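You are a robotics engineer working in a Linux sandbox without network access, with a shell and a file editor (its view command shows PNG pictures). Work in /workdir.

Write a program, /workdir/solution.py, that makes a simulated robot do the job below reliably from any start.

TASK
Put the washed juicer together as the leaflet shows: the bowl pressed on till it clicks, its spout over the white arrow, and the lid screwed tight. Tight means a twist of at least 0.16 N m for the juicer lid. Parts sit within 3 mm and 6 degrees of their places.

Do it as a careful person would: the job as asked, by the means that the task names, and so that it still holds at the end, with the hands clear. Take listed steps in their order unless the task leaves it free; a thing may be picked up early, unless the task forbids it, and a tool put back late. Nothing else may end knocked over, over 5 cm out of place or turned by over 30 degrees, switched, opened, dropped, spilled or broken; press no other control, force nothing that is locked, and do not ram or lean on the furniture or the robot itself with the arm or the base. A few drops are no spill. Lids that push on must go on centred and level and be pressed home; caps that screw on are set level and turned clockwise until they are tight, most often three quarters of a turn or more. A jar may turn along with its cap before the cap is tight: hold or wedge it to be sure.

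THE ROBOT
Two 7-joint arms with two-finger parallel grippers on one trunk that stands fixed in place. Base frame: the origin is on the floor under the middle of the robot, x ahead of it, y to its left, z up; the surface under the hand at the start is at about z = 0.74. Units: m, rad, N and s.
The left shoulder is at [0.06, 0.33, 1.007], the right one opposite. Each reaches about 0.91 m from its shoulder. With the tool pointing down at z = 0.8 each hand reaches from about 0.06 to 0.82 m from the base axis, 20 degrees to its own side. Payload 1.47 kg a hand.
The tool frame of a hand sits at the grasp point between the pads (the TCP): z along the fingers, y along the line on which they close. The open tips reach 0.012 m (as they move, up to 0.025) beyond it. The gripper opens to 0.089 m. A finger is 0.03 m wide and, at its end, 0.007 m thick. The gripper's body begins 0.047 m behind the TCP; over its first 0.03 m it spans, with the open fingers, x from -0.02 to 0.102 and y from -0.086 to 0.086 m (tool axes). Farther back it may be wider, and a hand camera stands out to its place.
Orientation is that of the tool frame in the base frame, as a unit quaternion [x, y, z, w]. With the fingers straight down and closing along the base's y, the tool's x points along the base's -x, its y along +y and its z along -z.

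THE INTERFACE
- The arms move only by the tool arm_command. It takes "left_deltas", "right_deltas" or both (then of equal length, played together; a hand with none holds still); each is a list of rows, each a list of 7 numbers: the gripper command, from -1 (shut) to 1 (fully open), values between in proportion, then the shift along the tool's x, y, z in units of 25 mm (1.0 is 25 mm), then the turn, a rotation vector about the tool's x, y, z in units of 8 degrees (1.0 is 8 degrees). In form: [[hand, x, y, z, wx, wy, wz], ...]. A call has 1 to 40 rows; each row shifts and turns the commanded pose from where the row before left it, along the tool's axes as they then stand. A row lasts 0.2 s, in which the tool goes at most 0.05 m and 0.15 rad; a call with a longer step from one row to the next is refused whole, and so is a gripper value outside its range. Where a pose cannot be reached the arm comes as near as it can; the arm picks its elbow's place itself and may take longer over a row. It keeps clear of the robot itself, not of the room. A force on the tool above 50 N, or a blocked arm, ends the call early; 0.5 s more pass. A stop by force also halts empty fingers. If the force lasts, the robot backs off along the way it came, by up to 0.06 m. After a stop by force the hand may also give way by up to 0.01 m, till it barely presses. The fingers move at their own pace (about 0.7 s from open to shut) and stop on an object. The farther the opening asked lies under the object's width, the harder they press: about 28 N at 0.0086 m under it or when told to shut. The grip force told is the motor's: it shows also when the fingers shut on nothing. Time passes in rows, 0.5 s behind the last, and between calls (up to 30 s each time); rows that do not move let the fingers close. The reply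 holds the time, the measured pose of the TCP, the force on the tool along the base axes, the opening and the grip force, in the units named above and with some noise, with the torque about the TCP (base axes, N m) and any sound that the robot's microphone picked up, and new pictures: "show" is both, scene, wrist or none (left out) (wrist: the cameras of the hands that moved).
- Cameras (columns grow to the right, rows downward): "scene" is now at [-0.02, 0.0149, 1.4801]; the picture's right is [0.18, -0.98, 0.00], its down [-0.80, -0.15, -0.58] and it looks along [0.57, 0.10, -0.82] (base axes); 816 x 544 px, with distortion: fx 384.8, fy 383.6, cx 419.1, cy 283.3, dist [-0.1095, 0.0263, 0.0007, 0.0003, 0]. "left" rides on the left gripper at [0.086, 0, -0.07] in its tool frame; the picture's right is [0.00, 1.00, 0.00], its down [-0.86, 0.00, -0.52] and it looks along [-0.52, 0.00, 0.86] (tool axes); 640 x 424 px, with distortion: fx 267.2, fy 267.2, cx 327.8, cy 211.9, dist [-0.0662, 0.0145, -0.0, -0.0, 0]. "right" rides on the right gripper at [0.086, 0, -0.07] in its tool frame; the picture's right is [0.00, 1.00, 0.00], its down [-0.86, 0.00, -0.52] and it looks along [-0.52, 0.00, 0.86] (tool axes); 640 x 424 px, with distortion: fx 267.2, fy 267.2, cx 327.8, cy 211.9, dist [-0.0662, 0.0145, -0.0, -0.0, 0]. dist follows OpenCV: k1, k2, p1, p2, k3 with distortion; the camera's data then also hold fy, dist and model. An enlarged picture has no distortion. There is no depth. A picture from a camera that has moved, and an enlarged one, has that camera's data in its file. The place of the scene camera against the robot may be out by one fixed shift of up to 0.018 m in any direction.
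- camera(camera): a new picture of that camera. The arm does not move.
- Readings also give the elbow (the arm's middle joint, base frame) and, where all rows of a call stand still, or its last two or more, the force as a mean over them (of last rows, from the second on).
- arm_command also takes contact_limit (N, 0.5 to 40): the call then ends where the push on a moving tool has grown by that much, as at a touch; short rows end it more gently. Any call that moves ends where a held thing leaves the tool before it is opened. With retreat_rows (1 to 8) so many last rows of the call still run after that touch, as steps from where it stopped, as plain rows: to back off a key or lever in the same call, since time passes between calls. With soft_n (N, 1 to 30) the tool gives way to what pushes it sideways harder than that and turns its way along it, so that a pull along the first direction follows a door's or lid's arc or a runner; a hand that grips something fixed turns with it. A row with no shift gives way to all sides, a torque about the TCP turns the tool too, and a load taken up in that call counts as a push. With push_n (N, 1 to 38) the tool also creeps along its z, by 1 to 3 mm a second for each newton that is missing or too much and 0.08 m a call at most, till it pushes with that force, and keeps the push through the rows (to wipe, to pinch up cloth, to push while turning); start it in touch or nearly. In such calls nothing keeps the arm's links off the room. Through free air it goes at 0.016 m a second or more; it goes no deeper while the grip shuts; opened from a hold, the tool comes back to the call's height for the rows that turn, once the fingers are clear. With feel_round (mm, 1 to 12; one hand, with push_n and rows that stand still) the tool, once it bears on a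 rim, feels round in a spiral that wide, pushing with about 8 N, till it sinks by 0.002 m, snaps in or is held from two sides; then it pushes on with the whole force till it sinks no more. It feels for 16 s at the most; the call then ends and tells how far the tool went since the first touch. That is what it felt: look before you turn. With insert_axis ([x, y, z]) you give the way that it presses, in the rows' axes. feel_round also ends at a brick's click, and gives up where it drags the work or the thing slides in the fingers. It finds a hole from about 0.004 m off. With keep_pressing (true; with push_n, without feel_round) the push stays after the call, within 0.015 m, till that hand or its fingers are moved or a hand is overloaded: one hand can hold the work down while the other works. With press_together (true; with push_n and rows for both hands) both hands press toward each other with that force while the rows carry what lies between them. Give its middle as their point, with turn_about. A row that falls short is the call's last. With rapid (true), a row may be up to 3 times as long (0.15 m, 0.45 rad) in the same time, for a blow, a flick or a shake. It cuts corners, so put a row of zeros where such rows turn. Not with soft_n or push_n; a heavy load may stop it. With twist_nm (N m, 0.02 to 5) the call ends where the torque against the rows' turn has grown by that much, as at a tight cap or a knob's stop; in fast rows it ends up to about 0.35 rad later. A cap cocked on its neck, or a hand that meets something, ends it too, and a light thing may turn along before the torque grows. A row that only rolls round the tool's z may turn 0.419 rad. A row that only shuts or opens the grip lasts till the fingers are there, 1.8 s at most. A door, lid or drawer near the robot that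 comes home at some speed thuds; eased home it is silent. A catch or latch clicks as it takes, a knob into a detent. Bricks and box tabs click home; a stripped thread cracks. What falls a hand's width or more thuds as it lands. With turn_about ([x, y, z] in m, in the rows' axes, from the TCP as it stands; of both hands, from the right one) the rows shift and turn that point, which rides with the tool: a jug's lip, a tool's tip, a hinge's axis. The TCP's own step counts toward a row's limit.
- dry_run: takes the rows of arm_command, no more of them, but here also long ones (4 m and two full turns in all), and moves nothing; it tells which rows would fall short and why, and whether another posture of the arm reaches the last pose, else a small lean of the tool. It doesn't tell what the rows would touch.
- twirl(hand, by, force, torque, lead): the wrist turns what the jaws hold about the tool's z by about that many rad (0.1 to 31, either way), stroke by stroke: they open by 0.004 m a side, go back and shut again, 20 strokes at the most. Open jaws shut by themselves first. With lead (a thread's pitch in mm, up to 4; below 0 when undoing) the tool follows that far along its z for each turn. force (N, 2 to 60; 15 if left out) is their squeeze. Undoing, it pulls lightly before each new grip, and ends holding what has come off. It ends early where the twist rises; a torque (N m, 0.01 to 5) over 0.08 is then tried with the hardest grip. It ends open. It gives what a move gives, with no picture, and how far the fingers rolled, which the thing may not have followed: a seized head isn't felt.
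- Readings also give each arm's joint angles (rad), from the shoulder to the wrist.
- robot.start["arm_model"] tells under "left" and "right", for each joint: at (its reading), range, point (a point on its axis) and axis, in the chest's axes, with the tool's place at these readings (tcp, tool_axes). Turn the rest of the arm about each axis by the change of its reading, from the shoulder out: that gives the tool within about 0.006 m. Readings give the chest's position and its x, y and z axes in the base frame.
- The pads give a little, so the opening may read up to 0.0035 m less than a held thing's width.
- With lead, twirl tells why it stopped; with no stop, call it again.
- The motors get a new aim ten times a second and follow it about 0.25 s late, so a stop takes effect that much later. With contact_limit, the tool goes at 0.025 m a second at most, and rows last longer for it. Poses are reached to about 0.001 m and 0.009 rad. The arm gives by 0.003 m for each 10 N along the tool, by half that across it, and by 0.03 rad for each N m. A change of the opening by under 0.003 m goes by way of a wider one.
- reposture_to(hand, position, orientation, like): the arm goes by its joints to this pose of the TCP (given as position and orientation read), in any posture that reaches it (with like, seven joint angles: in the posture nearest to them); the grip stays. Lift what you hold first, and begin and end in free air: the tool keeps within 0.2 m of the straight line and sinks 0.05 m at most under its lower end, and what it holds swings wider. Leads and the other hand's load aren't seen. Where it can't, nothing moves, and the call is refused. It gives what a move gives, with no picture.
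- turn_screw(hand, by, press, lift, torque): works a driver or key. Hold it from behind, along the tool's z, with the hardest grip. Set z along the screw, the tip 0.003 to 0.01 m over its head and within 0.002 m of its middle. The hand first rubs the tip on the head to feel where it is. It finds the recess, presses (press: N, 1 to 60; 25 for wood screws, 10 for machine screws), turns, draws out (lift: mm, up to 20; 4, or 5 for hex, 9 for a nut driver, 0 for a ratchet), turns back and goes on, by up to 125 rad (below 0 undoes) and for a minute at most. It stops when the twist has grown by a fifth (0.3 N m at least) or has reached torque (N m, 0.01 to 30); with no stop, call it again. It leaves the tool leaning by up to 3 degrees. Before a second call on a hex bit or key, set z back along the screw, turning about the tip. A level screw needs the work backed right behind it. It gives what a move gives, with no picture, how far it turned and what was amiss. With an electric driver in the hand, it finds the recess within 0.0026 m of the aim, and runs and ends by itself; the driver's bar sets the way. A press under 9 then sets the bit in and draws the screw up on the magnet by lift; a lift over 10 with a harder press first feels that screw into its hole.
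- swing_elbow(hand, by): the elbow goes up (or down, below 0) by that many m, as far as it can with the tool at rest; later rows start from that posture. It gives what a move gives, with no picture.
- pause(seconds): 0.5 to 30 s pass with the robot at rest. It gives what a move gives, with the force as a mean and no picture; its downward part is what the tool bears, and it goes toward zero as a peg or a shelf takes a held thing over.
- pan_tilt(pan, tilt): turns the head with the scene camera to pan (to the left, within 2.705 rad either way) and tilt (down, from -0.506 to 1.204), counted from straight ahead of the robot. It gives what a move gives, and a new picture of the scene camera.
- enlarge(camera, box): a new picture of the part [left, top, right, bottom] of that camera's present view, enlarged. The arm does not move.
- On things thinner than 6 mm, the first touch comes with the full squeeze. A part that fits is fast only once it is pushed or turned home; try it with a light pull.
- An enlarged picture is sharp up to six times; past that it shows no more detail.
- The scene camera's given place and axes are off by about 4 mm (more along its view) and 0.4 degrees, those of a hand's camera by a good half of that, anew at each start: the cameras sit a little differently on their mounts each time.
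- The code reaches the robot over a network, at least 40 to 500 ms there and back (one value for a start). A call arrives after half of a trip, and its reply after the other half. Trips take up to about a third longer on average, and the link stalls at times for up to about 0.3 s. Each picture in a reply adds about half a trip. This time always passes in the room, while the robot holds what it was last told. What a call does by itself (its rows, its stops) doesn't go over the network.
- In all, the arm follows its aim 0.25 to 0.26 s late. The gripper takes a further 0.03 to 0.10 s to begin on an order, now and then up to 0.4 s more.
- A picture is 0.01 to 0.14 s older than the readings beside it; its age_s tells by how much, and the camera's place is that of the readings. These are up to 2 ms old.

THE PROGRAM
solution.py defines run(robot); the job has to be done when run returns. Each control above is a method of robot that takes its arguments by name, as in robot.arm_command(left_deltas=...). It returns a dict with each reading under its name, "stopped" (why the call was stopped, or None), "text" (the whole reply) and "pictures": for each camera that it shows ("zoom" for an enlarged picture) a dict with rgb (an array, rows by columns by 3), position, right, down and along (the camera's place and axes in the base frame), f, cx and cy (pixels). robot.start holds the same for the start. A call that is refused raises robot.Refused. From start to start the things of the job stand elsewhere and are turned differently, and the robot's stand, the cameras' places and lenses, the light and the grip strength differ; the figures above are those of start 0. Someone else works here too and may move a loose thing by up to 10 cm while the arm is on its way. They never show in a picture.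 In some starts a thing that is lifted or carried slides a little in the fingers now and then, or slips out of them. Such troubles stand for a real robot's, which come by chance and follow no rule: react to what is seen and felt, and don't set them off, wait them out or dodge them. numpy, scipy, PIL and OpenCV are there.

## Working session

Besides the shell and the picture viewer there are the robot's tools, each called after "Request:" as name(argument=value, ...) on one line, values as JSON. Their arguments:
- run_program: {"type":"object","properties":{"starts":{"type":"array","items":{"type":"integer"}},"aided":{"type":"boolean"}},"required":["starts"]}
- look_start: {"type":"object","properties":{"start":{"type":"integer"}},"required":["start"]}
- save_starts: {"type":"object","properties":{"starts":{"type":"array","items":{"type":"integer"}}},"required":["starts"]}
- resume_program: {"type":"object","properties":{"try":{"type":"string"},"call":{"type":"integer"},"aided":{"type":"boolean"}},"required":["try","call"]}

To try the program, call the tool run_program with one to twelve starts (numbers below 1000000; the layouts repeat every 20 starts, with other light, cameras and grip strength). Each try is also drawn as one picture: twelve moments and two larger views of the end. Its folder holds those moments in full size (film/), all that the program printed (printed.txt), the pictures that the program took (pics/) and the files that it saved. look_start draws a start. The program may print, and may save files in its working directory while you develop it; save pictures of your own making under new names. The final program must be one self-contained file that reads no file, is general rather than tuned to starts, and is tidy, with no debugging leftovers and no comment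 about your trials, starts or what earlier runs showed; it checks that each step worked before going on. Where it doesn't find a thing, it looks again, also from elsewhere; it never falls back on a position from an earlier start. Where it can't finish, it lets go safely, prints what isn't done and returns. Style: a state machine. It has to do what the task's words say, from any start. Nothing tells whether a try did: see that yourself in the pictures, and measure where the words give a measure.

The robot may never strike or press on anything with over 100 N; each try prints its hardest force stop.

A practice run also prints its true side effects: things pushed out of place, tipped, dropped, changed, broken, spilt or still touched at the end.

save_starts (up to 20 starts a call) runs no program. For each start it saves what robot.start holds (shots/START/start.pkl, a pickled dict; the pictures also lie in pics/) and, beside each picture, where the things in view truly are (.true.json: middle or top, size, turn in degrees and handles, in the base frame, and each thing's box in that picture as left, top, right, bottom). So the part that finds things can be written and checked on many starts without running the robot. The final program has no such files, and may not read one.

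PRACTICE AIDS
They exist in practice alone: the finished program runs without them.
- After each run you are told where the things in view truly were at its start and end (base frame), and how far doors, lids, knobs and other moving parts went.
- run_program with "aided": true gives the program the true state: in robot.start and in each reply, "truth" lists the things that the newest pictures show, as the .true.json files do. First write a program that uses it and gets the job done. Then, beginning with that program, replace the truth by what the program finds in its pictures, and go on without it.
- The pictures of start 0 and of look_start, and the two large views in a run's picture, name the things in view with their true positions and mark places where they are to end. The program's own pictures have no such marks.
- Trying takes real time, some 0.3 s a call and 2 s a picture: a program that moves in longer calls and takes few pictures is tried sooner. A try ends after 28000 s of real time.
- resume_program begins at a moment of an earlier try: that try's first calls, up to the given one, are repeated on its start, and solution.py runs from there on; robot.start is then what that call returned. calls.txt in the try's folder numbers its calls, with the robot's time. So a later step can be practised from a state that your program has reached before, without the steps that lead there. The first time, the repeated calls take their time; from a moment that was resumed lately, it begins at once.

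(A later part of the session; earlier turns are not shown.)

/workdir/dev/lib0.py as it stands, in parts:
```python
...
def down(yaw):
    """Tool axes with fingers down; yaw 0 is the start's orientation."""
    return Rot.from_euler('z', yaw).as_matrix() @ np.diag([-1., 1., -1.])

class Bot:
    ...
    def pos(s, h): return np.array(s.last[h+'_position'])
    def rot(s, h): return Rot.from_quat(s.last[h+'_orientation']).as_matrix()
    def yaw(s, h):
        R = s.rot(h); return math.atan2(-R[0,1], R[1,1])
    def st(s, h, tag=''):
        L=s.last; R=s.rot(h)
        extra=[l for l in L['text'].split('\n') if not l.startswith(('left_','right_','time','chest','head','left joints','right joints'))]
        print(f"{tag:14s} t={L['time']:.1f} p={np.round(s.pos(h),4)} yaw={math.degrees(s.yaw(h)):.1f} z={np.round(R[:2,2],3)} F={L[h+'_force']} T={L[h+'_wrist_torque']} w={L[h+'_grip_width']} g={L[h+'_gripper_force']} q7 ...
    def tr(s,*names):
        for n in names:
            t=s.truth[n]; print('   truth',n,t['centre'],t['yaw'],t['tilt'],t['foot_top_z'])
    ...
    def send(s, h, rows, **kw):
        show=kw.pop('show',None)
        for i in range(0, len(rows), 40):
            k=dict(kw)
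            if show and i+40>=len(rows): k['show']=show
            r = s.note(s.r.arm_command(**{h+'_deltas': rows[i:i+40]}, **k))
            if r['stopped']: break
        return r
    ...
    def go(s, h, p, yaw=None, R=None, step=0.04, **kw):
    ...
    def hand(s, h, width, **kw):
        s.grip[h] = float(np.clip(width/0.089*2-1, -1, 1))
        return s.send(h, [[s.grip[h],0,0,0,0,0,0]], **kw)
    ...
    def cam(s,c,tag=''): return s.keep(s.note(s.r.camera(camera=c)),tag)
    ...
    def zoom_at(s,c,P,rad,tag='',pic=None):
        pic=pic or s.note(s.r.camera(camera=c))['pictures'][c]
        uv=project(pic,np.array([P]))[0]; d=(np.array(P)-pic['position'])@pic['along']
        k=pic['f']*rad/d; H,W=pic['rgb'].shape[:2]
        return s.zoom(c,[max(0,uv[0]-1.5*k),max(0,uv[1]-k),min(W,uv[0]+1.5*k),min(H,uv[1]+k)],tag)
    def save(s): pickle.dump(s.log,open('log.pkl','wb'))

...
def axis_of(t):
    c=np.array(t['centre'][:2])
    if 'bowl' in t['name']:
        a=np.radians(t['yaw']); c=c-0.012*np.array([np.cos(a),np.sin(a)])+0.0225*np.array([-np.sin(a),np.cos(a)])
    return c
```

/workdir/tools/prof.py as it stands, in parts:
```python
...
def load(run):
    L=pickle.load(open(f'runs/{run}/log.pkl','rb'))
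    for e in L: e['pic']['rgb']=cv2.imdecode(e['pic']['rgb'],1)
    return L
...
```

View /tmp/a.png

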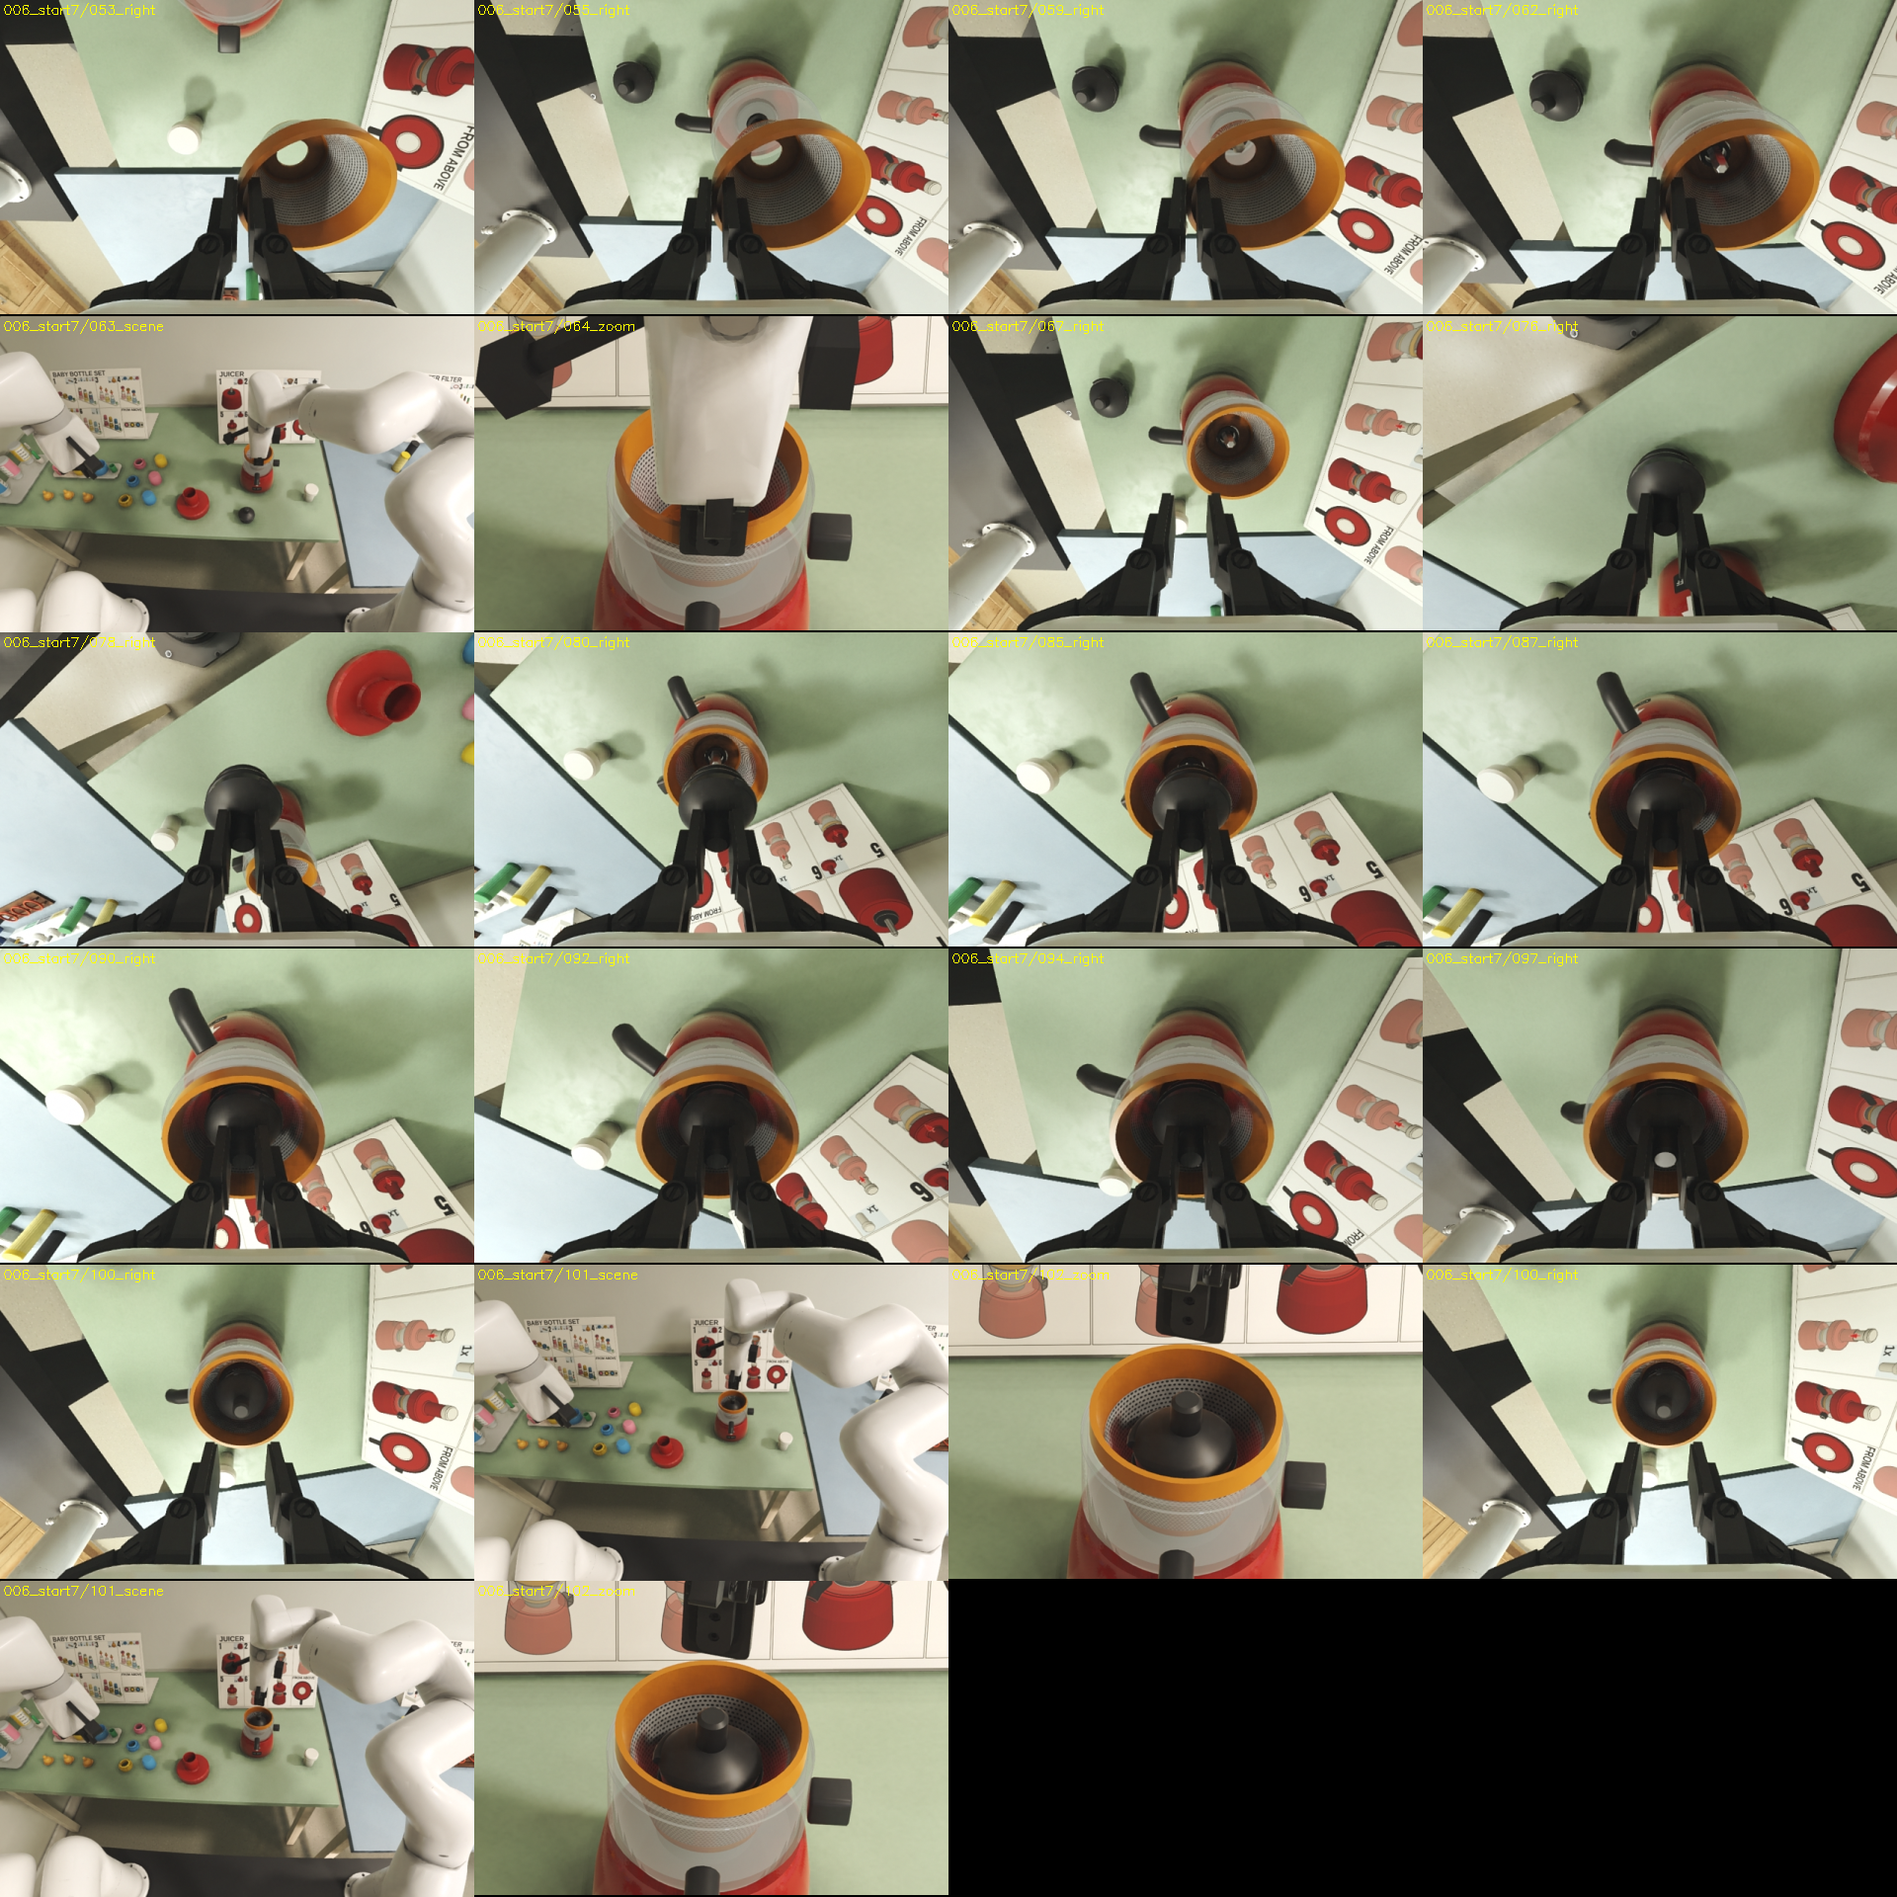

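```bash
cd /workdir; cat >> dev/lib0.py <<'EOF'

def fine(b,h,p,yaw):
    for i in range(3):
        b.go(h,p,yaw,step=0.02)
        if np.linalg.norm(b.pos(h)-p)<0.0005: break
EOF
cat > dev/e4.py <<'EOF'
def run(robot):
    b=Bot(robot); T=b.truth; h='left'
    b.go('right',[0.30,-0.40,1.05],-1.0)
    b.cam('scene')
    m=np.array([0.57,-0.025])
    c=axis_of(T['lid'])
    y0=np.radians(170)
    b.hand(h,0.07)
    b.go(h,[*c,0.95],y0); b.st(h,'above')
    fine(b,h,[*c,0.81],y0); b.st(h,'down')
    b.hand(h,0); b.st(h,'shut'); b.cam(h,'shut'); b.tr('lid')
    b.go(h,[*c,1.0],y0,step=0.02); b.st(h,'lift'); b.cam(h,'lift'); b.tr('lid')
    y0=np.radians(290)
    b.go(h,[*m,1.0],y0); b.st(h,'over'); b.cam(h,'over'); b.tr('lid')
    d=m-axis_of(T['lid'])
    p=b.pos(h)+[*d,0]
    fine(b,h,[*p[:2],0.985],y0); b.st(h,'low'); b.cam(h,'low'); b.tr('lid')
    b.go(h,[*p[:2],0.94],step=0.004,contact_limit=3); b.last['stopped']=None; b.st(h,'touch'); b.cam(h,'touch'); b.tr('lid')
    b.send(h,[[-1,0,0,0,0,0,0]]*5,push_n=5); b.st(h,'push'); b.cam(h,'push'); b.tr('lid')
    b.zoom_at('scene',[*m,0.90],0.08)
    for i in range(10):
        r=b.send(h,[[-1,0,0,0,0,0,0.8]]*5,push_n=5,twist_nm=0.2); b.st(h,'turn'); b.cam(h,'push'); b.tr('lid')
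        if r['stopped']: break
    b.tr('bowl','motor')
    b.zoom_at('scene',[*m,0.90],0.08)
    b.save()
EOF
cat dev/lib0.py dev/e4.py > solution.py; tail -3 runs/006_start7/calls.txt
```

```text
84 97.5 s camera
85 97.6 s camera
86 97.8 s enlarge
```

Request:
resume_program(try="006_start7", call=85, aided=true)

```text
start 7: the program ran to its end; ended at 143 s after 43 calls; force stops 0; side effects: jc lid is still touched; picture: runs/007_start7/film.png
truly, at the start (base frame, m): juicer sieve middle [0.625, -0.177, 0.771], turned 44.0 degrees; juicer auger middle [0.406, 0.008, 0.773], turned 43.0 degrees; juicer pusher middle [0.495, -0.214, 0.773], turned 85.0 degrees; juicer bowl middle [0.658, 0.227, 0.772], turned 81.0 degrees; juicer lid middle [0.449, 0.2, 0.782], turned -61.0 degrees; juicer motor middle [0.57, -0.025, 0.802], turned -90.0 degrees; blue bottle hood middle [0.465, 0.365, 0.762], turned 90.0 degrees
truly, at the end (base frame, m): juicer sieve middle [0.57, -0.025, 0.87], turned 44.0 degrees; juicer pusher middle [0.495, -0.214, 0.773], turned 85.0 degrees; juicer bowl middle [0.548, -0.035, 0.857], turned -92.0 degrees; juicer lid middle [0.57, -0.025, 0.922], turned 103.0 degrees; juicer motor middle [0.57, -0.025, 0.802], turned -90.0 degrees; juicer leaflet middle [0.873, -0.066, 0.873], turned -87.0 degrees; pink bottle hood middle [0.555, 0.365, 0.762], turned 90.0 degrees; yellow bottle hood middle [0.645, 0.365, 0.762], turned 90.0 degrees; blue bottle hood middle [0.465, 0.365, 0.762], turned 90.0 degrees
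28] 60.0 0 [0.885, 0.97]
push           t=124.6 p=[ 0.5699 -0.0248  0.9563] yaw=-69.9 z=[-0.003 -0.   ] F=[0.8, -1.4, 3.8] T=[0.0, 0.04, 0.0] w=0.0443 g=27.6 q7=2.241 stop=None []
   truth lid [0.57, -0.025, 0.928] 60.0 0 [0.885, 0.97]
turn           t=126.6 p=[ 0.57   -0.0245  0.9557] yaw=-101.9 z=[0.003 0.005] F=[3.0, -3.2, 3.8] T=[-0.09, 0.13, 0.04] w=0.0443 g=27.6 q7=1.726 stop=None []
   truth lid [0.57, -0.025, 0.927] 29.0 0 [0.885, 0.97]
turn           t=128.4 p=[ 0.5702 -0.0249  0.9553] yaw=-134.0 z=[0.006 0.002] F=[2.2, -1.4, 2.8] T=[-0.08, 0.04, 0.05] w=0.0443 g=27.5 q7=1.204 stop=None []
   truth lid [0.57, -0.025, 0.927] -3.0 0 [0.884, 0.969]
turn           t=130.1 p=[ 0.5704 -0.0251  0.9548] yaw=-165.8 z=[0.004 0.   ] F=[0.6, -1.1, 3.3] T=[-0.19, -0.14, -0.01] w=0.0443 g=27.4 q7=0.688 stop=None []
   truth lid [0.57, -0.025, 0.926] -35.0 0 [0.883, 0.969]
turn           t=131.8 p=[ 0.5704 -0.0252  0.954 ] yaw=162.3 z=[ 0. -0.] F=[1.5, -1.7, 3.6] T=[-0.13, -0.07, 0.05] w=0.0443 g=27.5 q7=0.164 stop=None []
   truth lid [0.57, -0.025, 0.925] -66.0 0 [0.883, 0.968]
turn           t=133.7 p=[ 0.5702 -0.0253  0.9535] yaw=130.2 z=[0.001 0.002] F=[1.8, -1.7, 3.3] T=[-0.06, -0.11, -0.01] w=0.0443 g=26.5 q7=-0.358 stop=None []
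   truth lid [0.57, -0.025, 0.925] -98.0 0 [0.882, 0.967]
turn           t=135.5 p=[ 0.5698 -0.0254  0.9529] yaw=98.2 z=[0.003 0.   ] F=[1.6, -1.5, 4.4] T=[-0.01, 0.08, 0.02] w=0.0443 g=27.1 q7=-0.883 stop=None []
   truth lid [0.57, -0.025, 0.924] -130.0 0 [0.882, 0.967]
turn           t=137.2 p=[ 0.5697 -0.0254  0.9524] yaw=66.3 z=[0.002 0.001] F=[0.7, -1.7, 3.5] T=[-0.04, -0.17, 0.01] w=0.0443 g=26.9 q7=-1.407 stop=None []
   truth lid [0.57, -0.025, 0.924] -161.0 0 [0.881, 0.966]
turn           t=138.9 p=[ 0.5697 -0.0252  0.9518] yaw=34.3 z=[0.002 0.001] F=[0.5, 0.2, 4.3] T=[-0.06, -0.07, 0.04] w=0.0443 g=26.6 q7=-1.936 stop=None []
   truth lid [0.57, -0.025, 0.923] 167.0 0 [0.881, 0.966]
turn           t=140.6 p=[ 0.5698 -0.025   0.9512] yaw=1.9 z=[-0.002 -0.   ] F=[-0.8, -1.1, 4.2] T=[-0.01, 0.0, 0.03] w=0.0439 g=26.4 q7=-2.468 stop=None []
   truth lid [0.57, -0.025, 0.923] 135.0 0 [0.88, 0.965]
turn           t=142.4 p=[ 0.5698 -0.0249  0.9507] yaw=-29.9 z=[0.002 0.001] F=[-0.2, -0.2, 3.0] T=[-0.21, 0.02, 0.03] w=0.0439 g=26.2 q7=-2.99 stop=None []
   truth lid [0.57, -0.025, 0.922] 103.0 0 [0.88, 0.965]
   truth bowl [0.548, -0.035, 0.857] -92.0 0 [0.825, 0.889]
   truth motor [0.57, -0.025, 0.802] -90.0 0 [0.74, 0.865]
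```

```bash
cd /workdir; cut -c1-250 runs/007_start7/printed.txt
```

```text
above          t=106.3 p=[0.4502 0.2001 0.9514] yaw=170.2 z=[-0.    -0.002] F=[0.4, 0.7, 0.5] T=[-0.01, 0.01, 0.04] w=0.0701 g=0.2 q7=0.367 stop=None []
down           t=110.5 p=[0.4491 0.2009 0.811 ] yaw=169.7 z=[0.002 0.002] F=[-1.1, 0.2, -0.3] T=[0.04, -0.03, 0.0] w=0.0701 g=0.0 q7=-0.021 stop=None []
shut           t=112.2 p=[0.4496 0.2007 0.8111] yaw=169.7 z=[0.002 0.002] F=[-1.2, 1.2, 4.2] T=[0.31, 0.0, 0.09] w=0.0445 g=27.7 q7=-0.021 stop=None []
   truth lid [0.449, 0.201, 0.783] -61.0 0 [0.74, 0.825]
lift           t=115.1 p=[0.4498 0.2007 0.9994] yaw=170.4 z=[-0.002 -0.002] F=[0.0, 0.2, -0.5] T=[0.05, -0.02, 0.03] w=0.0445 g=27.7 q7=0.387 stop=None []
   truth lid [0.45, 0.201, 0.971] -60.0 0 [0.928, 1.013]
over           t=119.0 p=[ 0.5698 -0.0273  1.    ] yaw=-70.3 z=[-0.003  0.002] F=[-0.6, -0.1, -1.3] T=[-0.02, 0.01, -0.01] w=0.0445 g=27.8 q7=2.26 stop=None []
   truth lid [0.57, -0.027, 0.971] 59.0 0 [0.928, 1.014]
low            t=120.2 p=[ 0.5695 -0.025   0.9852] yaw=-69.9 z=[ 0.004 -0.008] F=[0.0, -0.4, -0.5] T=[0.0, 0.03, 0.0] w=0.0445 g=28.0 q7=2.253 stop=None []
   truth lid [0.57, -0.025, 0.956] 60.0 0 [0.914, 0.999]
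touch          t=122.9 p=[ 0.5699 -0.0248  0.9563] yaw=-69.9 z=[-0.002  0.001] F=[2.0, -2.1, -0.6] T=[-0.02, -0.03, 0.02] w=0.0443 g=27.9 q7=2.243 stop=None ["stopped in row 10 (left hand): the force on the tool changed by as much as was asked; the c
   truth lid [0.57, -0.025, 0.928] 60.0 0 [0.885, 0.97]
push           t=124.6 p=[ 0.5699 -0.0248  0.9563] yaw=-69.9 z=[-0.003 -0.   ] F=[0.8, -1.4, 3.8] T=[0.0, 0.04, 0.0] w=0.0443 g=27.6 q7=2.241 stop=None []
   truth lid [0.57, -0.025, 0.928] 60.0 0 [0.885, 0.97]
turn           t=126.6 p=[ 0.57   -0.0245  0.9557] yaw=-101.9 z=[0.003 0.005] F=[3.0, -3.2, 3.8] T=[-0.09, 0.13, 0.04] w=0.0443 g=27.6 q7=1.726 stop=None []
   truth lid [0.57, -0.025, 0.927] 29.0 0 [0.885, 0.97]
turn           t=128.4 p=[ 0.5702 -0.0249  0.9553] yaw=-134.0 z=[0.006 0.002] F=[2.2, -1.4, 2.8] T=[-0.08, 0.04, 0.05] w=0.0443 g=27.5 q7=1.204 stop=None []
   truth lid [0.57, -0.025, 0.927] -3.0 0 [0.884, 0.969]
turn           t=130.1 p=[ 0.5704 -0.0251  0.9548] yaw=-165.8 z=[0.004 0.   ] F=[0.6, -1.1, 3.3] T=[-0.19, -0.14, -0.01] w=0.0443 g=27.4 q7=0.688 stop=None []
   truth lid [0.57, -0.025, 0.926] -35.0 0 [0.883, 0.969]
turn           t=131.8 p=[ 0.5704 -0.0252  0.954 ] yaw=162.3 z=[ 0. -0.] F=[1.5, -1.7, 3.6] T=[-0.13, -0.07, 0.05] w=0.0443 g=27.5 q7=0.164 stop=None []
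   truth lid [0.57, -0.025, 0.925] -66.0 0 [0.883, 0.968]
turn           t=133.7 p=[ 0.5702 -0.0253  0.9535] yaw=130.2 z=[0.001 0.002] F=[1.8, -1.7, 3.3] T=[-0.06, -0.11, -0.01] w=0.0443 g=26.5 q7=-0.358 stop=None []
   truth lid [0.57, -0.025, 0.925] -98.0 0 [0.882, 0.967]
turn           t=135.5 p=[ 0.5698 -0.0254  0.9529] yaw=98.2 z=[0.003 0.   ] F=[1.6, -1.5, 4.4] T=[-0.01, 0.08, 0.02] w=0.0443 g=27.1 q7=-0.883 stop=None []
   truth lid [0.57, -0.025, 0.924] -130.0 0 [0.882, 0.967]
turn           t=137.2 p=[ 0.5697 -0.0254  0.9524] yaw=66.3 z=[0.002 0.001] F=[0.7, -1.7, 3.5] T=[-0.04, -0.17, 0.01] w=0.0443 g=26.9 q7=-1.407 stop=None []
   truth lid [0.57, -0.025, 0.924] -161.0 0 [0.881, 0.966]
turn           t=138.9 p=[ 0.5697 -0.0252  0.9518] yaw=34.3 z=[0.002 0.001] F=[0.5, 0.2, 4.3] T=[-0.06, -0.07, 0.04] w=0.0443 g=26.6 q7=-1.936 stop=None []
   truth lid [0.57, -0.025, 0.923] 167.0 0 [0.881, 0.966]
turn           t=140.6 p=[ 0.5698 -0.025   0.9512] yaw=1.9 z=[-0.002 -0.   ] F=[-0.8, -1.1, 4.2] T=[-0.01, 0.0, 0.03] w=0.0439 g=26.4 q7=-2.468 stop=None []
   truth lid [0.57, -0.025, 0.923] 135.0 0 [0.88, 0.965]
turn           t=142.4 p=[ 0.5698 -0.0249  0.9507] yaw=-29.9 z=[0.002 0.001] F=[-0.2, -0.2, 3.0] T=[-0.21, 0.02, 0.03] w=0.0439 g=26.2 q7=-2.99 stop=None []
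   truth lid [0.57, -0.025, 0.922] 103.0 0 [0.88, 0.965]
   truth bowl [0.548, -0.035, 0.857] -92.0 0 [0.825, 0.889]
   truth motor [0.57, -0.025, 0.802] -90.0 0 [0.74, 0.865]
```

```bash
cd /workdir; cat > dev/e5.py <<'EOF'
def run(robot):
    b=Bot(robot); T=b.truth; h='left'
    m=np.array([0.57,-0.025])
    b.hand(h,0.06); b.st(h,'open')
    b.send(h,[[b.grip[h],0,0,0,0,0,-2.8]]*12); b.st(h,'back')
    fine(b,h,[*m,0.9507],b.yaw(h))
    b.hand(h,0); b.st(h,'shut'); b.cam(h); b.tr('lid')
    for i in range(40):
        r=b.send(h,[[-1,0,0,0,0,0,0.4]]*2+[[-1,0,0,0,0,0,0]]*3,push_n=5); b.cam(h)
        print(r['left_position'],round(np.degrees(b.yaw(h)),1),r['left_wrist_torque'],r['left_force'],[(T[n]['yaw'],T[n]['foot_top_z'][0]) for n in('lid','bowl','motor')],[l for l in r['text'].split('\n') if 'heard' in l or 'stopped' in l])
        if abs(r['left_wrist_torque'][2])>0.12: b.n+=1
        if b.n>10: break
    b.zoom_at('scene',[*m,0.90],0.08)
    b.save()
EOF
cat dev/lib0.py dev/e5.py > solution.py; tail -3 runs/007_start7/calls.txt
```

```text
126 142.5 s camera
127 142.6 s camera
128 142.7 s enlarge
```

Request:
resume_program(try="007_start7", call=127, aided=true)

```text
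start 7: the program ran to its end; ended at 179 s after 41 calls; force stops 0; side effects: jc lid is still touched; picture: runs/008_start7/film.png
truly, at the start (base frame, m): juicer sieve middle [0.625, -0.177, 0.771], turned 44.0 degrees; juicer auger middle [0.406, 0.008, 0.773], turned 43.0 degrees; juicer pusher middle [0.495, -0.214, 0.773], turned 85.0 degrees; juicer bowl middle [0.658, 0.227, 0.772], turned 81.0 degrees; juicer lid middle [0.449, 0.2, 0.782], turned -61.0 degrees; juicer motor middle [0.57, -0.025, 0.802], turned -90.0 degrees; blue bottle hood middle [0.465, 0.365, 0.762], turned 90.0 degrees
truly, at the end (base frame, m): juicer sieve middle [0.57, -0.025, 0.87], turned 44.0 degrees; juicer pusher middle [0.495, -0.214, 0.773], turned 85.0 degrees; juicer bowl middle [0.548, -0.035, 0.857], turned -92.0 degrees; juicer lid middle [0.57, -0.025, 0.922], turned 60.0 degrees; juicer motor middle [0.57, -0.025, 0.802], turned -90.0 degrees; juicer leaflet middle [0.873, -0.066, 0.873], turned -87.0 degrees; pink bottle hood middle [0.555, 0.365, 0.762], turned 90.0 degrees; yellow bottle hood middle [0.645, 0.365, 0.762], turned 90.0 degrees; blue bottle hood middle [0.465, 0.365, 0.762], turned 90.0 degrees
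open           t=143.6 p=[ 0.5696 -0.0241  0.9475] yaw=-29.9 z=[-0.006  0.01 ] F=[-1.0, -0.1, 0.3] T=[-0.02, -0.02, -0.01] w=0.0599 g=0.2 q7=-2.991 stop=None []
back           t=146.6 p=[ 0.5695 -0.024   0.948 ] yaw=-120.9 z=[-0.007  0.008] F=[0.4, -0.2, -0.1] T=[-0.05, 0.03, -0.02] w=0.0599 g=0.0 q7=1.461 stop=None []
shut           t=151.1 p=[ 0.5698 -0.0251  0.951 ] yaw=-121.0 z=[ 0.005 -0.002] F=[1.2, -1.6, 0.3] T=[0.01, 0.02, -0.05] w=0.0435 g=27.3 q7=1.461 stop=None []
   truth lid [0.57, -0.025, 0.922] 103.0 0 [0.88, 0.965]
[0.5698, -0.0251, 0.9509] -127.4 [0.12, 0.05, 0.05] [0.7, -0.9, 3.7] [(97.0, 0.88), (-92.0, 0.825), (-90.0, 0.74)] []
[0.5698, -0.0251, 0.9508] -133.7 [0.1, 0.06, 0.05] [-1.2, -0.1, 5.3] [(91.0, 0.88), (-92.0, 0.825), (-90.0, 0.74)] []
[0.5698, -0.0251, 0.9507] -140.1 [0.07, 0.05, 0.06] [-1.8, 0.4, 5.6] [(84.0, 0.879), (-92.0, 0.825), (-90.0, 0.74)] []
[0.5698, -0.0251, 0.9506] -146.4 [0.06, 0.07, 0.11] [-1.1, 1.0, 4.5] [(78.0, 0.879), (-92.0, 0.825), (-90.0, 0.74)] []
[0.5698, -0.0251, 0.9505] -152.5 [-0.16, 0.11, 0.22] [-2.2, 1.7, 5.2] [(72.0, 0.879), (-92.0, 0.825), (-90.0, 0.74)] []
[0.5697, -0.025, 0.9506] -158.7 [0.06, 0.05, 0.31] [-1.2, 0.4, 4.9] [(66.0, 0.879), (-92.0, 0.825), (-90.0, 0.74)] []
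[0.5699, -0.0249, 0.9505] -164.9 [0.05, 0.12, 0.48] [0.5, -0.5, 5.1] [(60.0, 0.879), (-92.0, 0.825), (-90.0, 0.74)] []
[0.5704, -0.0247, 0.9504] -171.1 [0.06, -0.02, 0.64] [1.5, -0.7, 3.8] [(60.0, 0.879), (-92.0, 0.825), (-90.0, 0.74)] []
[0.5705, -0.0248, 0.9499] -177.7 [0.07, 0.02, 0.48] [-0.3, -0.8, 5.1] [(60.0, 0.879), (-92.0, 0.825), (-90.0, 0.74)] []
[0.5703, -0.0251, 0.9491] 175.6 [0.01, 0.01, 0.37] [0.9, -0.4, 4.2] [(60.0, 0.879), (-92.0, 0.825), (-90.0, 0.74)] []
[0.5699, -0.0251, 0.9487] 168.9 [0.02, 0.05, 0.11] [-2.2, 1.0, 5.4] [(60.0, 0.879), (-92.0, 0.825), (-90.0, 0.74)] []
[0.5701, -0.025, 0.9485] 163.6 [-0.01, 0.04, 0.72] [-1.0, 0.0, 4.3] [(60.0, 0.879), (-92.0, 0.825), (-90.0, 0.74)] []
[0.5699, -0.0252, 0.948] 156.7 [-0.06, 0.02, 0.52] [-0.8, -0.6, 4.1] [(60.0, 0.879), (-92.0, 0.825), (-90.0, 0.74)] []
[0.5696, -0.025, 0.9476] 150.7 [-0.05, -0.01, 0.48] [0.4, 0.5, 4.6] [(60.0, 0.879), (-92.0, 0.825), (-90.0, 0.74)] []
[0.5697, -0.0252, 0.947] 143.7 [-0.11, 0.07, 0.3] [1.0, 0.4, 3.9] [(60.0, 0.879), (-92.0, 0.825), (-90.0, 0.74)] []
[0.5697, -0.0253, 0.9465] 136.7 [0.0, -0.01, 0.16] [0.8, 0.3, 5.5] [(60.0, 0.879), (-92.0, 0.825), (-90.0, 0.74)] []
```

```bash
cd /workdir; cut -c1-200 runs/008_start7/printed.txt | head -24
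```

```text
open           t=143.6 p=[ 0.5696 -0.0241  0.9475] yaw=-29.9 z=[-0.006  0.01 ] F=[-1.0, -0.1, 0.3] T=[-0.02, -0.02, -0.01] w=0.0599 g=0.2 q7=-2.991 stop=None []
back           t=146.6 p=[ 0.5695 -0.024   0.948 ] yaw=-120.9 z=[-0.007  0.008] F=[0.4, -0.2, -0.1] T=[-0.05, 0.03, -0.02] w=0.0599 g=0.0 q7=1.461 stop=None []
shut           t=151.1 p=[ 0.5698 -0.0251  0.951 ] yaw=-121.0 z=[ 0.005 -0.002] F=[1.2, -1.6, 0.3] T=[0.01, 0.02, -0.05] w=0.0435 g=27.3 q7=1.461 stop=None []
   truth lid [0.57, -0.025, 0.922] 103.0 0 [0.88, 0.965]
[0.5698, -0.0251, 0.9509] -127.4 [0.12, 0.05, 0.05] [0.7, -0.9, 3.7] [(97.0, 0.88), (-92.0, 0.825), (-90.0, 0.74)] []
[0.5698, -0.0251, 0.9508] -133.7 [0.1, 0.06, 0.05] [-1.2, -0.1, 5.3] [(91.0, 0.88), (-92.0, 0.825), (-90.0, 0.74)] []
[0.5698, -0.0251, 0.9507] -140.1 [0.07, 0.05, 0.06] [-1.8, 0.4, 5.6] [(84.0, 0.879), (-92.0, 0.825), (-90.0, 0.74)] []
[0.5698, -0.0251, 0.9506] -146.4 [0.06, 0.07, 0.11] [-1.1, 1.0, 4.5] [(78.0, 0.879), (-92.0, 0.825), (-90.0, 0.74)] []
[0.5698, -0.0251, 0.9505] -152.5 [-0.16, 0.11, 0.22] [-2.2, 1.7, 5.2] [(72.0, 0.879), (-92.0, 0.825), (-90.0, 0.74)] []
[0.5697, -0.025, 0.9506] -158.7 [0.06, 0.05, 0.31] [-1.2, 0.4, 4.9] [(66.0, 0.879), (-92.0, 0.825), (-90.0, 0.74)] []
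[0.5699, -0.0249, 0.9505] -164.9 [0.05, 0.12, 0.48] [0.5, -0.5, 5.1] [(60.0, 0.879), (-92.0, 0.825), (-90.0, 0.74)] []
[0.5704, -0.0247, 0.9504] -171.1 [0.06, -0.02, 0.64] [1.5, -0.7, 3.8] [(60.0, 0.879), (-92.0, 0.825), (-90.0, 0.74)] []
[0.5705, -0.0248, 0.9499] -177.7 [0.07, 0.02, 0.48] [-0.3, -0.8, 5.1] [(60.0, 0.879), (-92.0, 0.825), (-90.0, 0.74)] []
[0.5703, -0.0251, 0.9491] 175.6 [0.01, 0.01, 0.37] [0.9, -0.4, 4.2] [(60.0, 0.879), (-92.0, 0.825), (-90.0, 0.74)] []
[0.5699, -0.0251, 0.9487] 168.9 [0.02, 0.05, 0.11] [-2.2, 1.0, 5.4] [(60.0, 0.879), (-92.0, 0.825), (-90.0, 0.74)] []
[0.5701, -0.025, 0.9485] 163.6 [-0.01, 0.04, 0.72] [-1.0, 0.0, 4.3] [(60.0, 0.879), (-92.0, 0.825), (-90.0, 0.74)] []
[0.5699, -0.0252, 0.948] 156.7 [-0.06, 0.02, 0.52] [-0.8, -0.6, 4.1] [(60.0, 0.879), (-92.0, 0.825), (-90.0, 0.74)] []
[0.5696, -0.025, 0.9476] 150.7 [-0.05, -0.01, 0.48] [0.4, 0.5, 4.6] [(60.0, 0.879), (-92.0, 0.825), (-90.0, 0.74)] []
[0.5697, -0.0252, 0.947] 143.7 [-0.11, 0.07, 0.3] [1.0, 0.4, 3.9] [(60.0, 0.879), (-92.0, 0.825), (-90.0, 0.74)] []
[0.5697, -0.0253, 0.9465] 136.7 [0.0, -0.01, 0.16] [0.8, 0.3, 5.5] [(60.0, 0.879), (-92.0, 0.825), (-90.0, 0.74)] []
```

```bash
cd /workdir; cat > /tmp/k.py <<'EOF'
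import pickle,numpy as np
from scipy.spatial.transform import Rotation as Rot
s=pickle.load(open('shots/0/start.pkl','rb'))
for h in ('left','right'):
    m=s['arm_model'][h]; P=np.array(m['point']); A=np.array(m['axis'])
    for q4 in (-0.05,0.2,0.4,0.6,1.0,2.0,3.1):
        W=P[3]+Rot.from_rotvec(A[3]*(q4-m['at'][3])).apply(P[4]-P[3]); print(h,q4,np.linalg.norm(W-P[0]).round(4))
    z=np.array(m['tool_axes'])[2]; d=np.array(m['tcp'])-P[4]; print(d@z, np.linalg.norm(d-(d@z)*z))
EOF
python3 /tmp/k.py
cat > dev/e6.py <<'EOF'
def margin(h,p,R):
    S=np.array([0.06,0.33 if h=='left' else -0.33,1.007]); z=R[:,2]
    d=S-(p-0.247*z); ax=d@z; rad=np.linalg.norm(d-ax*z)
    return 0.6487-np.hypot(ax,rad-0.076)
def run(robot):
    b=Bot(robot); h='left'
    b.go('right',[0.22,-0.55,1.1],-1.2); b.st('right')
    b.go('left',[0.22,0.55,1.1],1.2); b.st('left')
    b.cam('scene')
    b.go(h,[0.5,0.2,1.0],1.5); b.st(h)
    print(b.last['text'])
    for z,lean,rho in [(0.8,0,0),(1.0,0,0),(1.0,0,1.5),(0.8,25,0),(1.04,25,0),(0.8,-25,0)]:
      for mg in (0.02,0.008,0.002,-0.004):
        az=-0.5; R=Rot.from_euler('z',az).as_matrix()@Rot.from_euler('y',-np.radians(lean)).as_matrix()@down(np.pi+rho)
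        for r in np.arange(0.4,1.0,0.0005):
            p=np.array([0.06+r*np.cos(az),0.33+r*np.sin(az),z])
            if margin(h,p,R)<mg: break
        w=Rot.from_matrix(R@b.rot(h).T).as_rotvec()
        rows=b.rows(h,[(p,w)],step=0.1,astep=0.4)
        res=robot.dry_run(left_deltas=rows)
        print(z,lean,rho,mg,round(r,3),res['text'][:260].replace('\n',' | '))
    print(res.keys())
    # is the motor loose?
    m=np.array([0.57,-0.025])
    b.hand(h,0); b.go(h,[m[0],m[1]+0.10,0.95],0.3); b.go(h,[m[0],m[1]+0.10,0.80],0.3)
    b.go(h,[m[0],m[1]+0.04,0.80],0.3,step=0.004,contact_limit=25); b.st(h); b.cam('scene'); b.cam(h); b.tr('motor')
    b.go(h,[m[0],m[1]+0.10,0.95],0.3)
    print(b.truth)
EOF
cat dev/lib0.py dev/e6.py > solution.py
```

```text
left -0.05 0.6325
left 0.2 0.6455
left 0.4 0.6488
left 0.6 0.6455
left 1.0 0.62
left 2.0 0.4536
left 3.1 0.1514
0.24688343 0.07597239655958275
right -0.05 0.6327
right 0.2 0.6457
right 0.4 0.6489
right 0.6 0.6457
right 1.0 0.6201
right 2.0 0.4536
right 3.1 0.1513
0.24680124 0.07606571374364779
```

Request:
run_program(starts=[7], aided=true)

```text
start 7: the program ran to its end; ended at 25 s after 35 calls; force stops 0; side effects: none; picture: runs/009_start7/film.png
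truly, at the start (base frame, m): juicer sieve middle [0.625, -0.177, 0.771], turned 44.0 degrees; juicer auger middle [0.406, 0.008, 0.773], turned 43.0 degrees; juicer pusher middle [0.495, -0.214, 0.773], turned 85.0 degrees; juicer bowl middle [0.658, 0.227, 0.772], turned 81.0 degrees; juicer lid middle [0.449, 0.2, 0.782], turned -61.0 degrees; juicer motor middle [0.57, -0.025, 0.802], turned -90.0 degrees; blue bottle hood middle [0.465, 0.365, 0.762], turned 90.0 degrees
truly, at the end (base frame, m): juicer sieve middle [0.625, -0.177, 0.771], turned 44.0 degrees; juicer auger middle [0.406, 0.008, 0.773], turned 43.0 degrees; juicer pusher middle [0.495, -0.214, 0.773], turned 85.0 degrees; juicer bowl middle [0.658, 0.227, 0.772], turned 81.0 degrees; juicer lid middle [0.449, 0.2, 0.782], turned -61.0 degrees; juicer motor middle [0.572, -0.03, 0.802], turned -93.0 degrees; pink bottle hood middle [0.555, 0.365, 0.762], turned 90.0 degrees; juicer leaflet middle [0.873, -0.066, 0.873], turned -87.0 degrees; yellow bottle hood middle [0.645, 0.365, 0.762], turned 90.0 degrees; blue bottle hood middle [0.465, 0.365, 0.762], turned 90.0 degrees; blue bottle collar middle [0.545, 0.455, 0.751], turned 90.0 degrees; pink bottle collar middle [0.635, 0.455, 0.751], turned 90.0 degrees; yellow bottle collar middle [0.455, 0.455, 0.751], turned 90.0 degrees
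 g=19.4 q7=-2.452 stop=stopped in row 14 (left hand): the force on the tool changed by as much as was asked; the commanded pose now lies on the row's line, as far along as the tool got ["stopped in row 14 (left hand): the force on the tool changed by as much as was asked; the commanded pose now lies on the row's line, as far along as the tool got"]
   truth motor [0.572, -0.03, 0.802] -93.0 0 [0.74, 0.865]
{'sieve': {'name': 'juicer sieve', 'centre': [0.625, -0.177, 0.771], 'size': [0.098, 0.096, 0.063], 'yaw': 44.0, 'tilt': 0, 'foot_top_z': [0.74, 0.803]}, 'auger': {'name': 'juicer auger', 'centre': [0.406, 0.008, 0.773], 'size': [0.058, 0.058, 0.066], 'yaw': 43.0, 'tilt': 0, 'foot_top_z': [0.74, 0.806]}, 'pusher': {'name': 'juicer pusher', 'centre': [0.495, -0.214, 0.773], 'size': [0.048, 0.048, 0.066], 'yaw': 85.0, 'tilt': 0, 'foot_top_z': [0.74, 0.806]}, 'bowl': {'name': 'juicer bowl', 'centre': [0.658, 0.227, 0.772], 'size': [0.128, 0.149, 0.064], 'yaw': 81.0, 'tilt': 0, 'foot_top_z': [0.74, 0.804]}, 'lid': {'name': 'juicer lid', 'centre': [0.449, 0.2, 0.782], 'size': [0.116, 0.116, 0.085], 'yaw': -61.0, 'tilt': 0, 'foot_top_z': [0.74, 0.825]}, 'motor': {'name': 'juicer motor', 'centre': [0.572, -0.03, 0.802], 'size': [0.126, 0.126, 0.125], 'yaw': -93.0, 'tilt': 0, 'foot_top_z': [0.74, 0.865]}, 'blue bottle hood': {'name': 'blue bottle hood', 'centre': [0.465, 0.365, 0.762], 'size': [0.045, 0.045, 0.044], 'yaw': 90.0, 'tilt': 0, 'foot_top_z': [0.74, 0.784]}, 'yellow bottle collar': {'name': 'yellow bottle collar', 'centre': [0.455, 0.455, 0.751], 'size': [0.048, 0.048, 0.022], 'yaw': 90.0, 'tilt': 0, 'foot_top_z': [0.74, 0.761]}, 'pink bottle hood': {'name': 'pink bottle hood', 'centre': [0.555, 0.365, 0.762], 'size': [0.045, 0.045, 0.044], 'yaw': 90.0, 'tilt': 0, 'foot_top_z':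 [0.74, 0.784]}, 'yellow bottle hood': {'name': 'yellow bottle hood', 'centre': [0.645, 0.365, 0.762], 'size': [0.045, 0.045, 0.044], 'yaw': 90.0, 'tilt': 0, 'foot_top_z': [0.74, 0.784]}, 'blue bottle collar': {'name': 'blue bottle collar', 'centre': [0.545, 0.455, 0.751], 'size': [0.048, 0.048, 0.022], 'yaw': 90.0, 'tilt': 0, 'foot_top_z': [0.74, 0.761]}, 'pink bottle collar': {'name': 'pink bottle collar', 'centre': [0.635, 0.455, 0.751], 'size': [0.048, 0.048, 0.022], 'yaw': 90.0, 'tilt': 0, 'foot_top_z': [0.74, 0.761]}, 'leaflet': {'name': 'juicer leaflet', 'centre': [0.873, -0.066, 0.873], 'size': [0.42, 0.193, 0.265], 'yaw': -87.0, 'tilt': 0, 'foot_top_z': [0.74, 1.005]}}
```

```bash
cd /workdir; cut -c1-330 runs/009_start7/printed.txt | head -52
```

```text
               t=3.7 p=[ 0.2203 -0.5494  1.1025] yaw=-68.7 z=[0.001 0.002] F=[-0.2, 0.3, -0.6] T=[0.01, -0.01, 0.03] w=0.0888 g=0.1 q7=-2.142 stop=None []
               t=7.2 p=[0.2195 0.5488 1.099 ] yaw=68.7 z=[0.002 0.001] F=[0.4, 0.3, 0.4] T=[-0.03, 0.0, -0.02] w=0.089 g=0.1 q7=-2.086 stop=None []
               t=11.2 p=[0.5013 0.2024 0.9999] yaw=85.9 z=[0.001 0.001] F=[-0.3, -0.7, 0.5] T=[0.03, -0.01, 0.01] w=0.089 g=0.0 q7=-1.337 stop=None []
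time: 11.2
left_position: [0.5013, 0.2024, 0.9999]
left_orientation: [-0.681, 0.732, 0.0, 0.001]
left_force: [-0.3, -0.7, 0.5]
left_wrist_torque: [0.03, -0.01, 0.01]
left_grip_width: 0.089
left_gripper_force: 0.0
left_joint angles: [0.742, -0.061, -0.449, 2.007, -0.031, 1.189, -1.337]
left_elbow: [0.0953, 0.3267, 1.3003]
right_position: [0.2203, -0.5495, 1.1025]
right_orientation: [0.564, 0.826, 0.001, 0.0]
right_force: [0.4, -0.6, -0.2]
right_wrist_torque: [0.01, 0.01, 0.01]
right_grip_width: 0.0888
right_gripper_force: 0.0
right_joint angles: [0.325, -1.047, -0.63, 2.19, -0.557, 1.855, -2.142]
right_elbow: [-0.1514, -0.4372, 1.192]
left joints allow a turn about the tool's z of: [1.745, -4.363]
chest position: [-0.0, 0.0, 1.0069]
chest axes: [[1.0, 0.0, 0.0], [0.0, 1.0, 0.0], [0.0, 0.0, 1.0]]
head pan, tilt: [0.038, 0.911]
0.8 0 0 0.02 0.704 every row is in reach
0.8 0 0 0.008 0.716 every row is in reach
0.8 0 0 0.002 0.722 every row is in reach
0.8 0 0 -0.004 0.728 every row is in reach
1.0 0 0 0.02 0.658 every row is in reach
1.0 0 0 0.008 0.671 every row is in reach
1.0 0 0 0.002 0.677 every row is in reach
1.0 0 0 -0.004 0.683 every row is in reach
1.0 0 1.5 0.02 0.658 every row is in reach
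1.0 0 1.5 0.008 0.671 every row is in reach
1.0 0 1.5 0.002 0.677 every row is in reach
1.0 0 1.5 -0.004 0.683 left hand would fall short: row 7 (row 7: the arm is stretched; short by 0.005 m and 0.035 rad; no clear posture reaches the last pose from here; it does with the tool turned by [0.052, -0.262, 0.0] rad about the base axes)
0.8 25 0 0.02 0.802 every row is in reach
0.8 25 0 0.008 0.814 every row is in reach
0.8 25 0 0.002 0.82 every row is in reach
0.8 25 0 -0.004 0.826 left hand would fall short: row 5 (row 5: the arm is stretched; short by 0.006 m and 0.017 rad; no clear posture reaches the last pose from here; it does with the tool turned by [-0.244, -0.454, 0.0] rad about the base axes)
1.04 25 0 0.02 0.761 every row is in reach
1.04 25 0 0.008 0.774 every row is in reach
1.04 25 0 0.002 0.78 every row is in reach
1.04 25 0 -0.004 0.787 left hand would fall short: row 4 (row 4: the arm is stretched; short by 0.007 m and 0.017 rad; no clear posture reaches the last pose from here; it does with the tool turned by [-0.122, -0.227, 0.0] rad about the base axes)
0.8 -25 0 0.02 0.592 every row is in reach
0.8 -25 0 0.008 0.604 every row is in reach
0.8 -25 0 0.002 0.61 every row is in reach
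0.8 -25 0 -0.004 0.616 every row is in reach
dict_keys(['stopped', 'text', 'every row is in reach', 'truth', 'pictures'])
               t=22.9 p=[0.5721 0.0479 0.8005] yaw=17.8 z=[0.006 0.001] F=[-1.1, 0.6, -0.3] T=[0.0, -0.03, 0.0] w=0.0 g=19.4 q7=-2.452 stop=stopped in row 14 (left hand): the force on the tool changed by as much as was asked; the commanded pose now lies on the row's line, as far along as the tool got ["stopped in row 14 (left ha
   truth motor [0.572, -0.03, 0.802] -93.0 0 [0.74, 0.865]
{'sieve': {'name': 'juicer sieve', 'centre': [0.625, -0.177, 0.771], 'size': [0.098, 0.096, 0.063], 'yaw': 44.0, 'tilt': 0, 'foot_top_z': [0.74, 0.803]}, 'auger': {'name': 'juicer auger', 'centre': [0.406, 0.008, 0.773], 'size': [0.058, 0.058, 0.066], 'yaw': 43.0, 'tilt': 0, 'foot_top_z': [0.74, 0.806]}, 'pusher': {'name': 'juic
```

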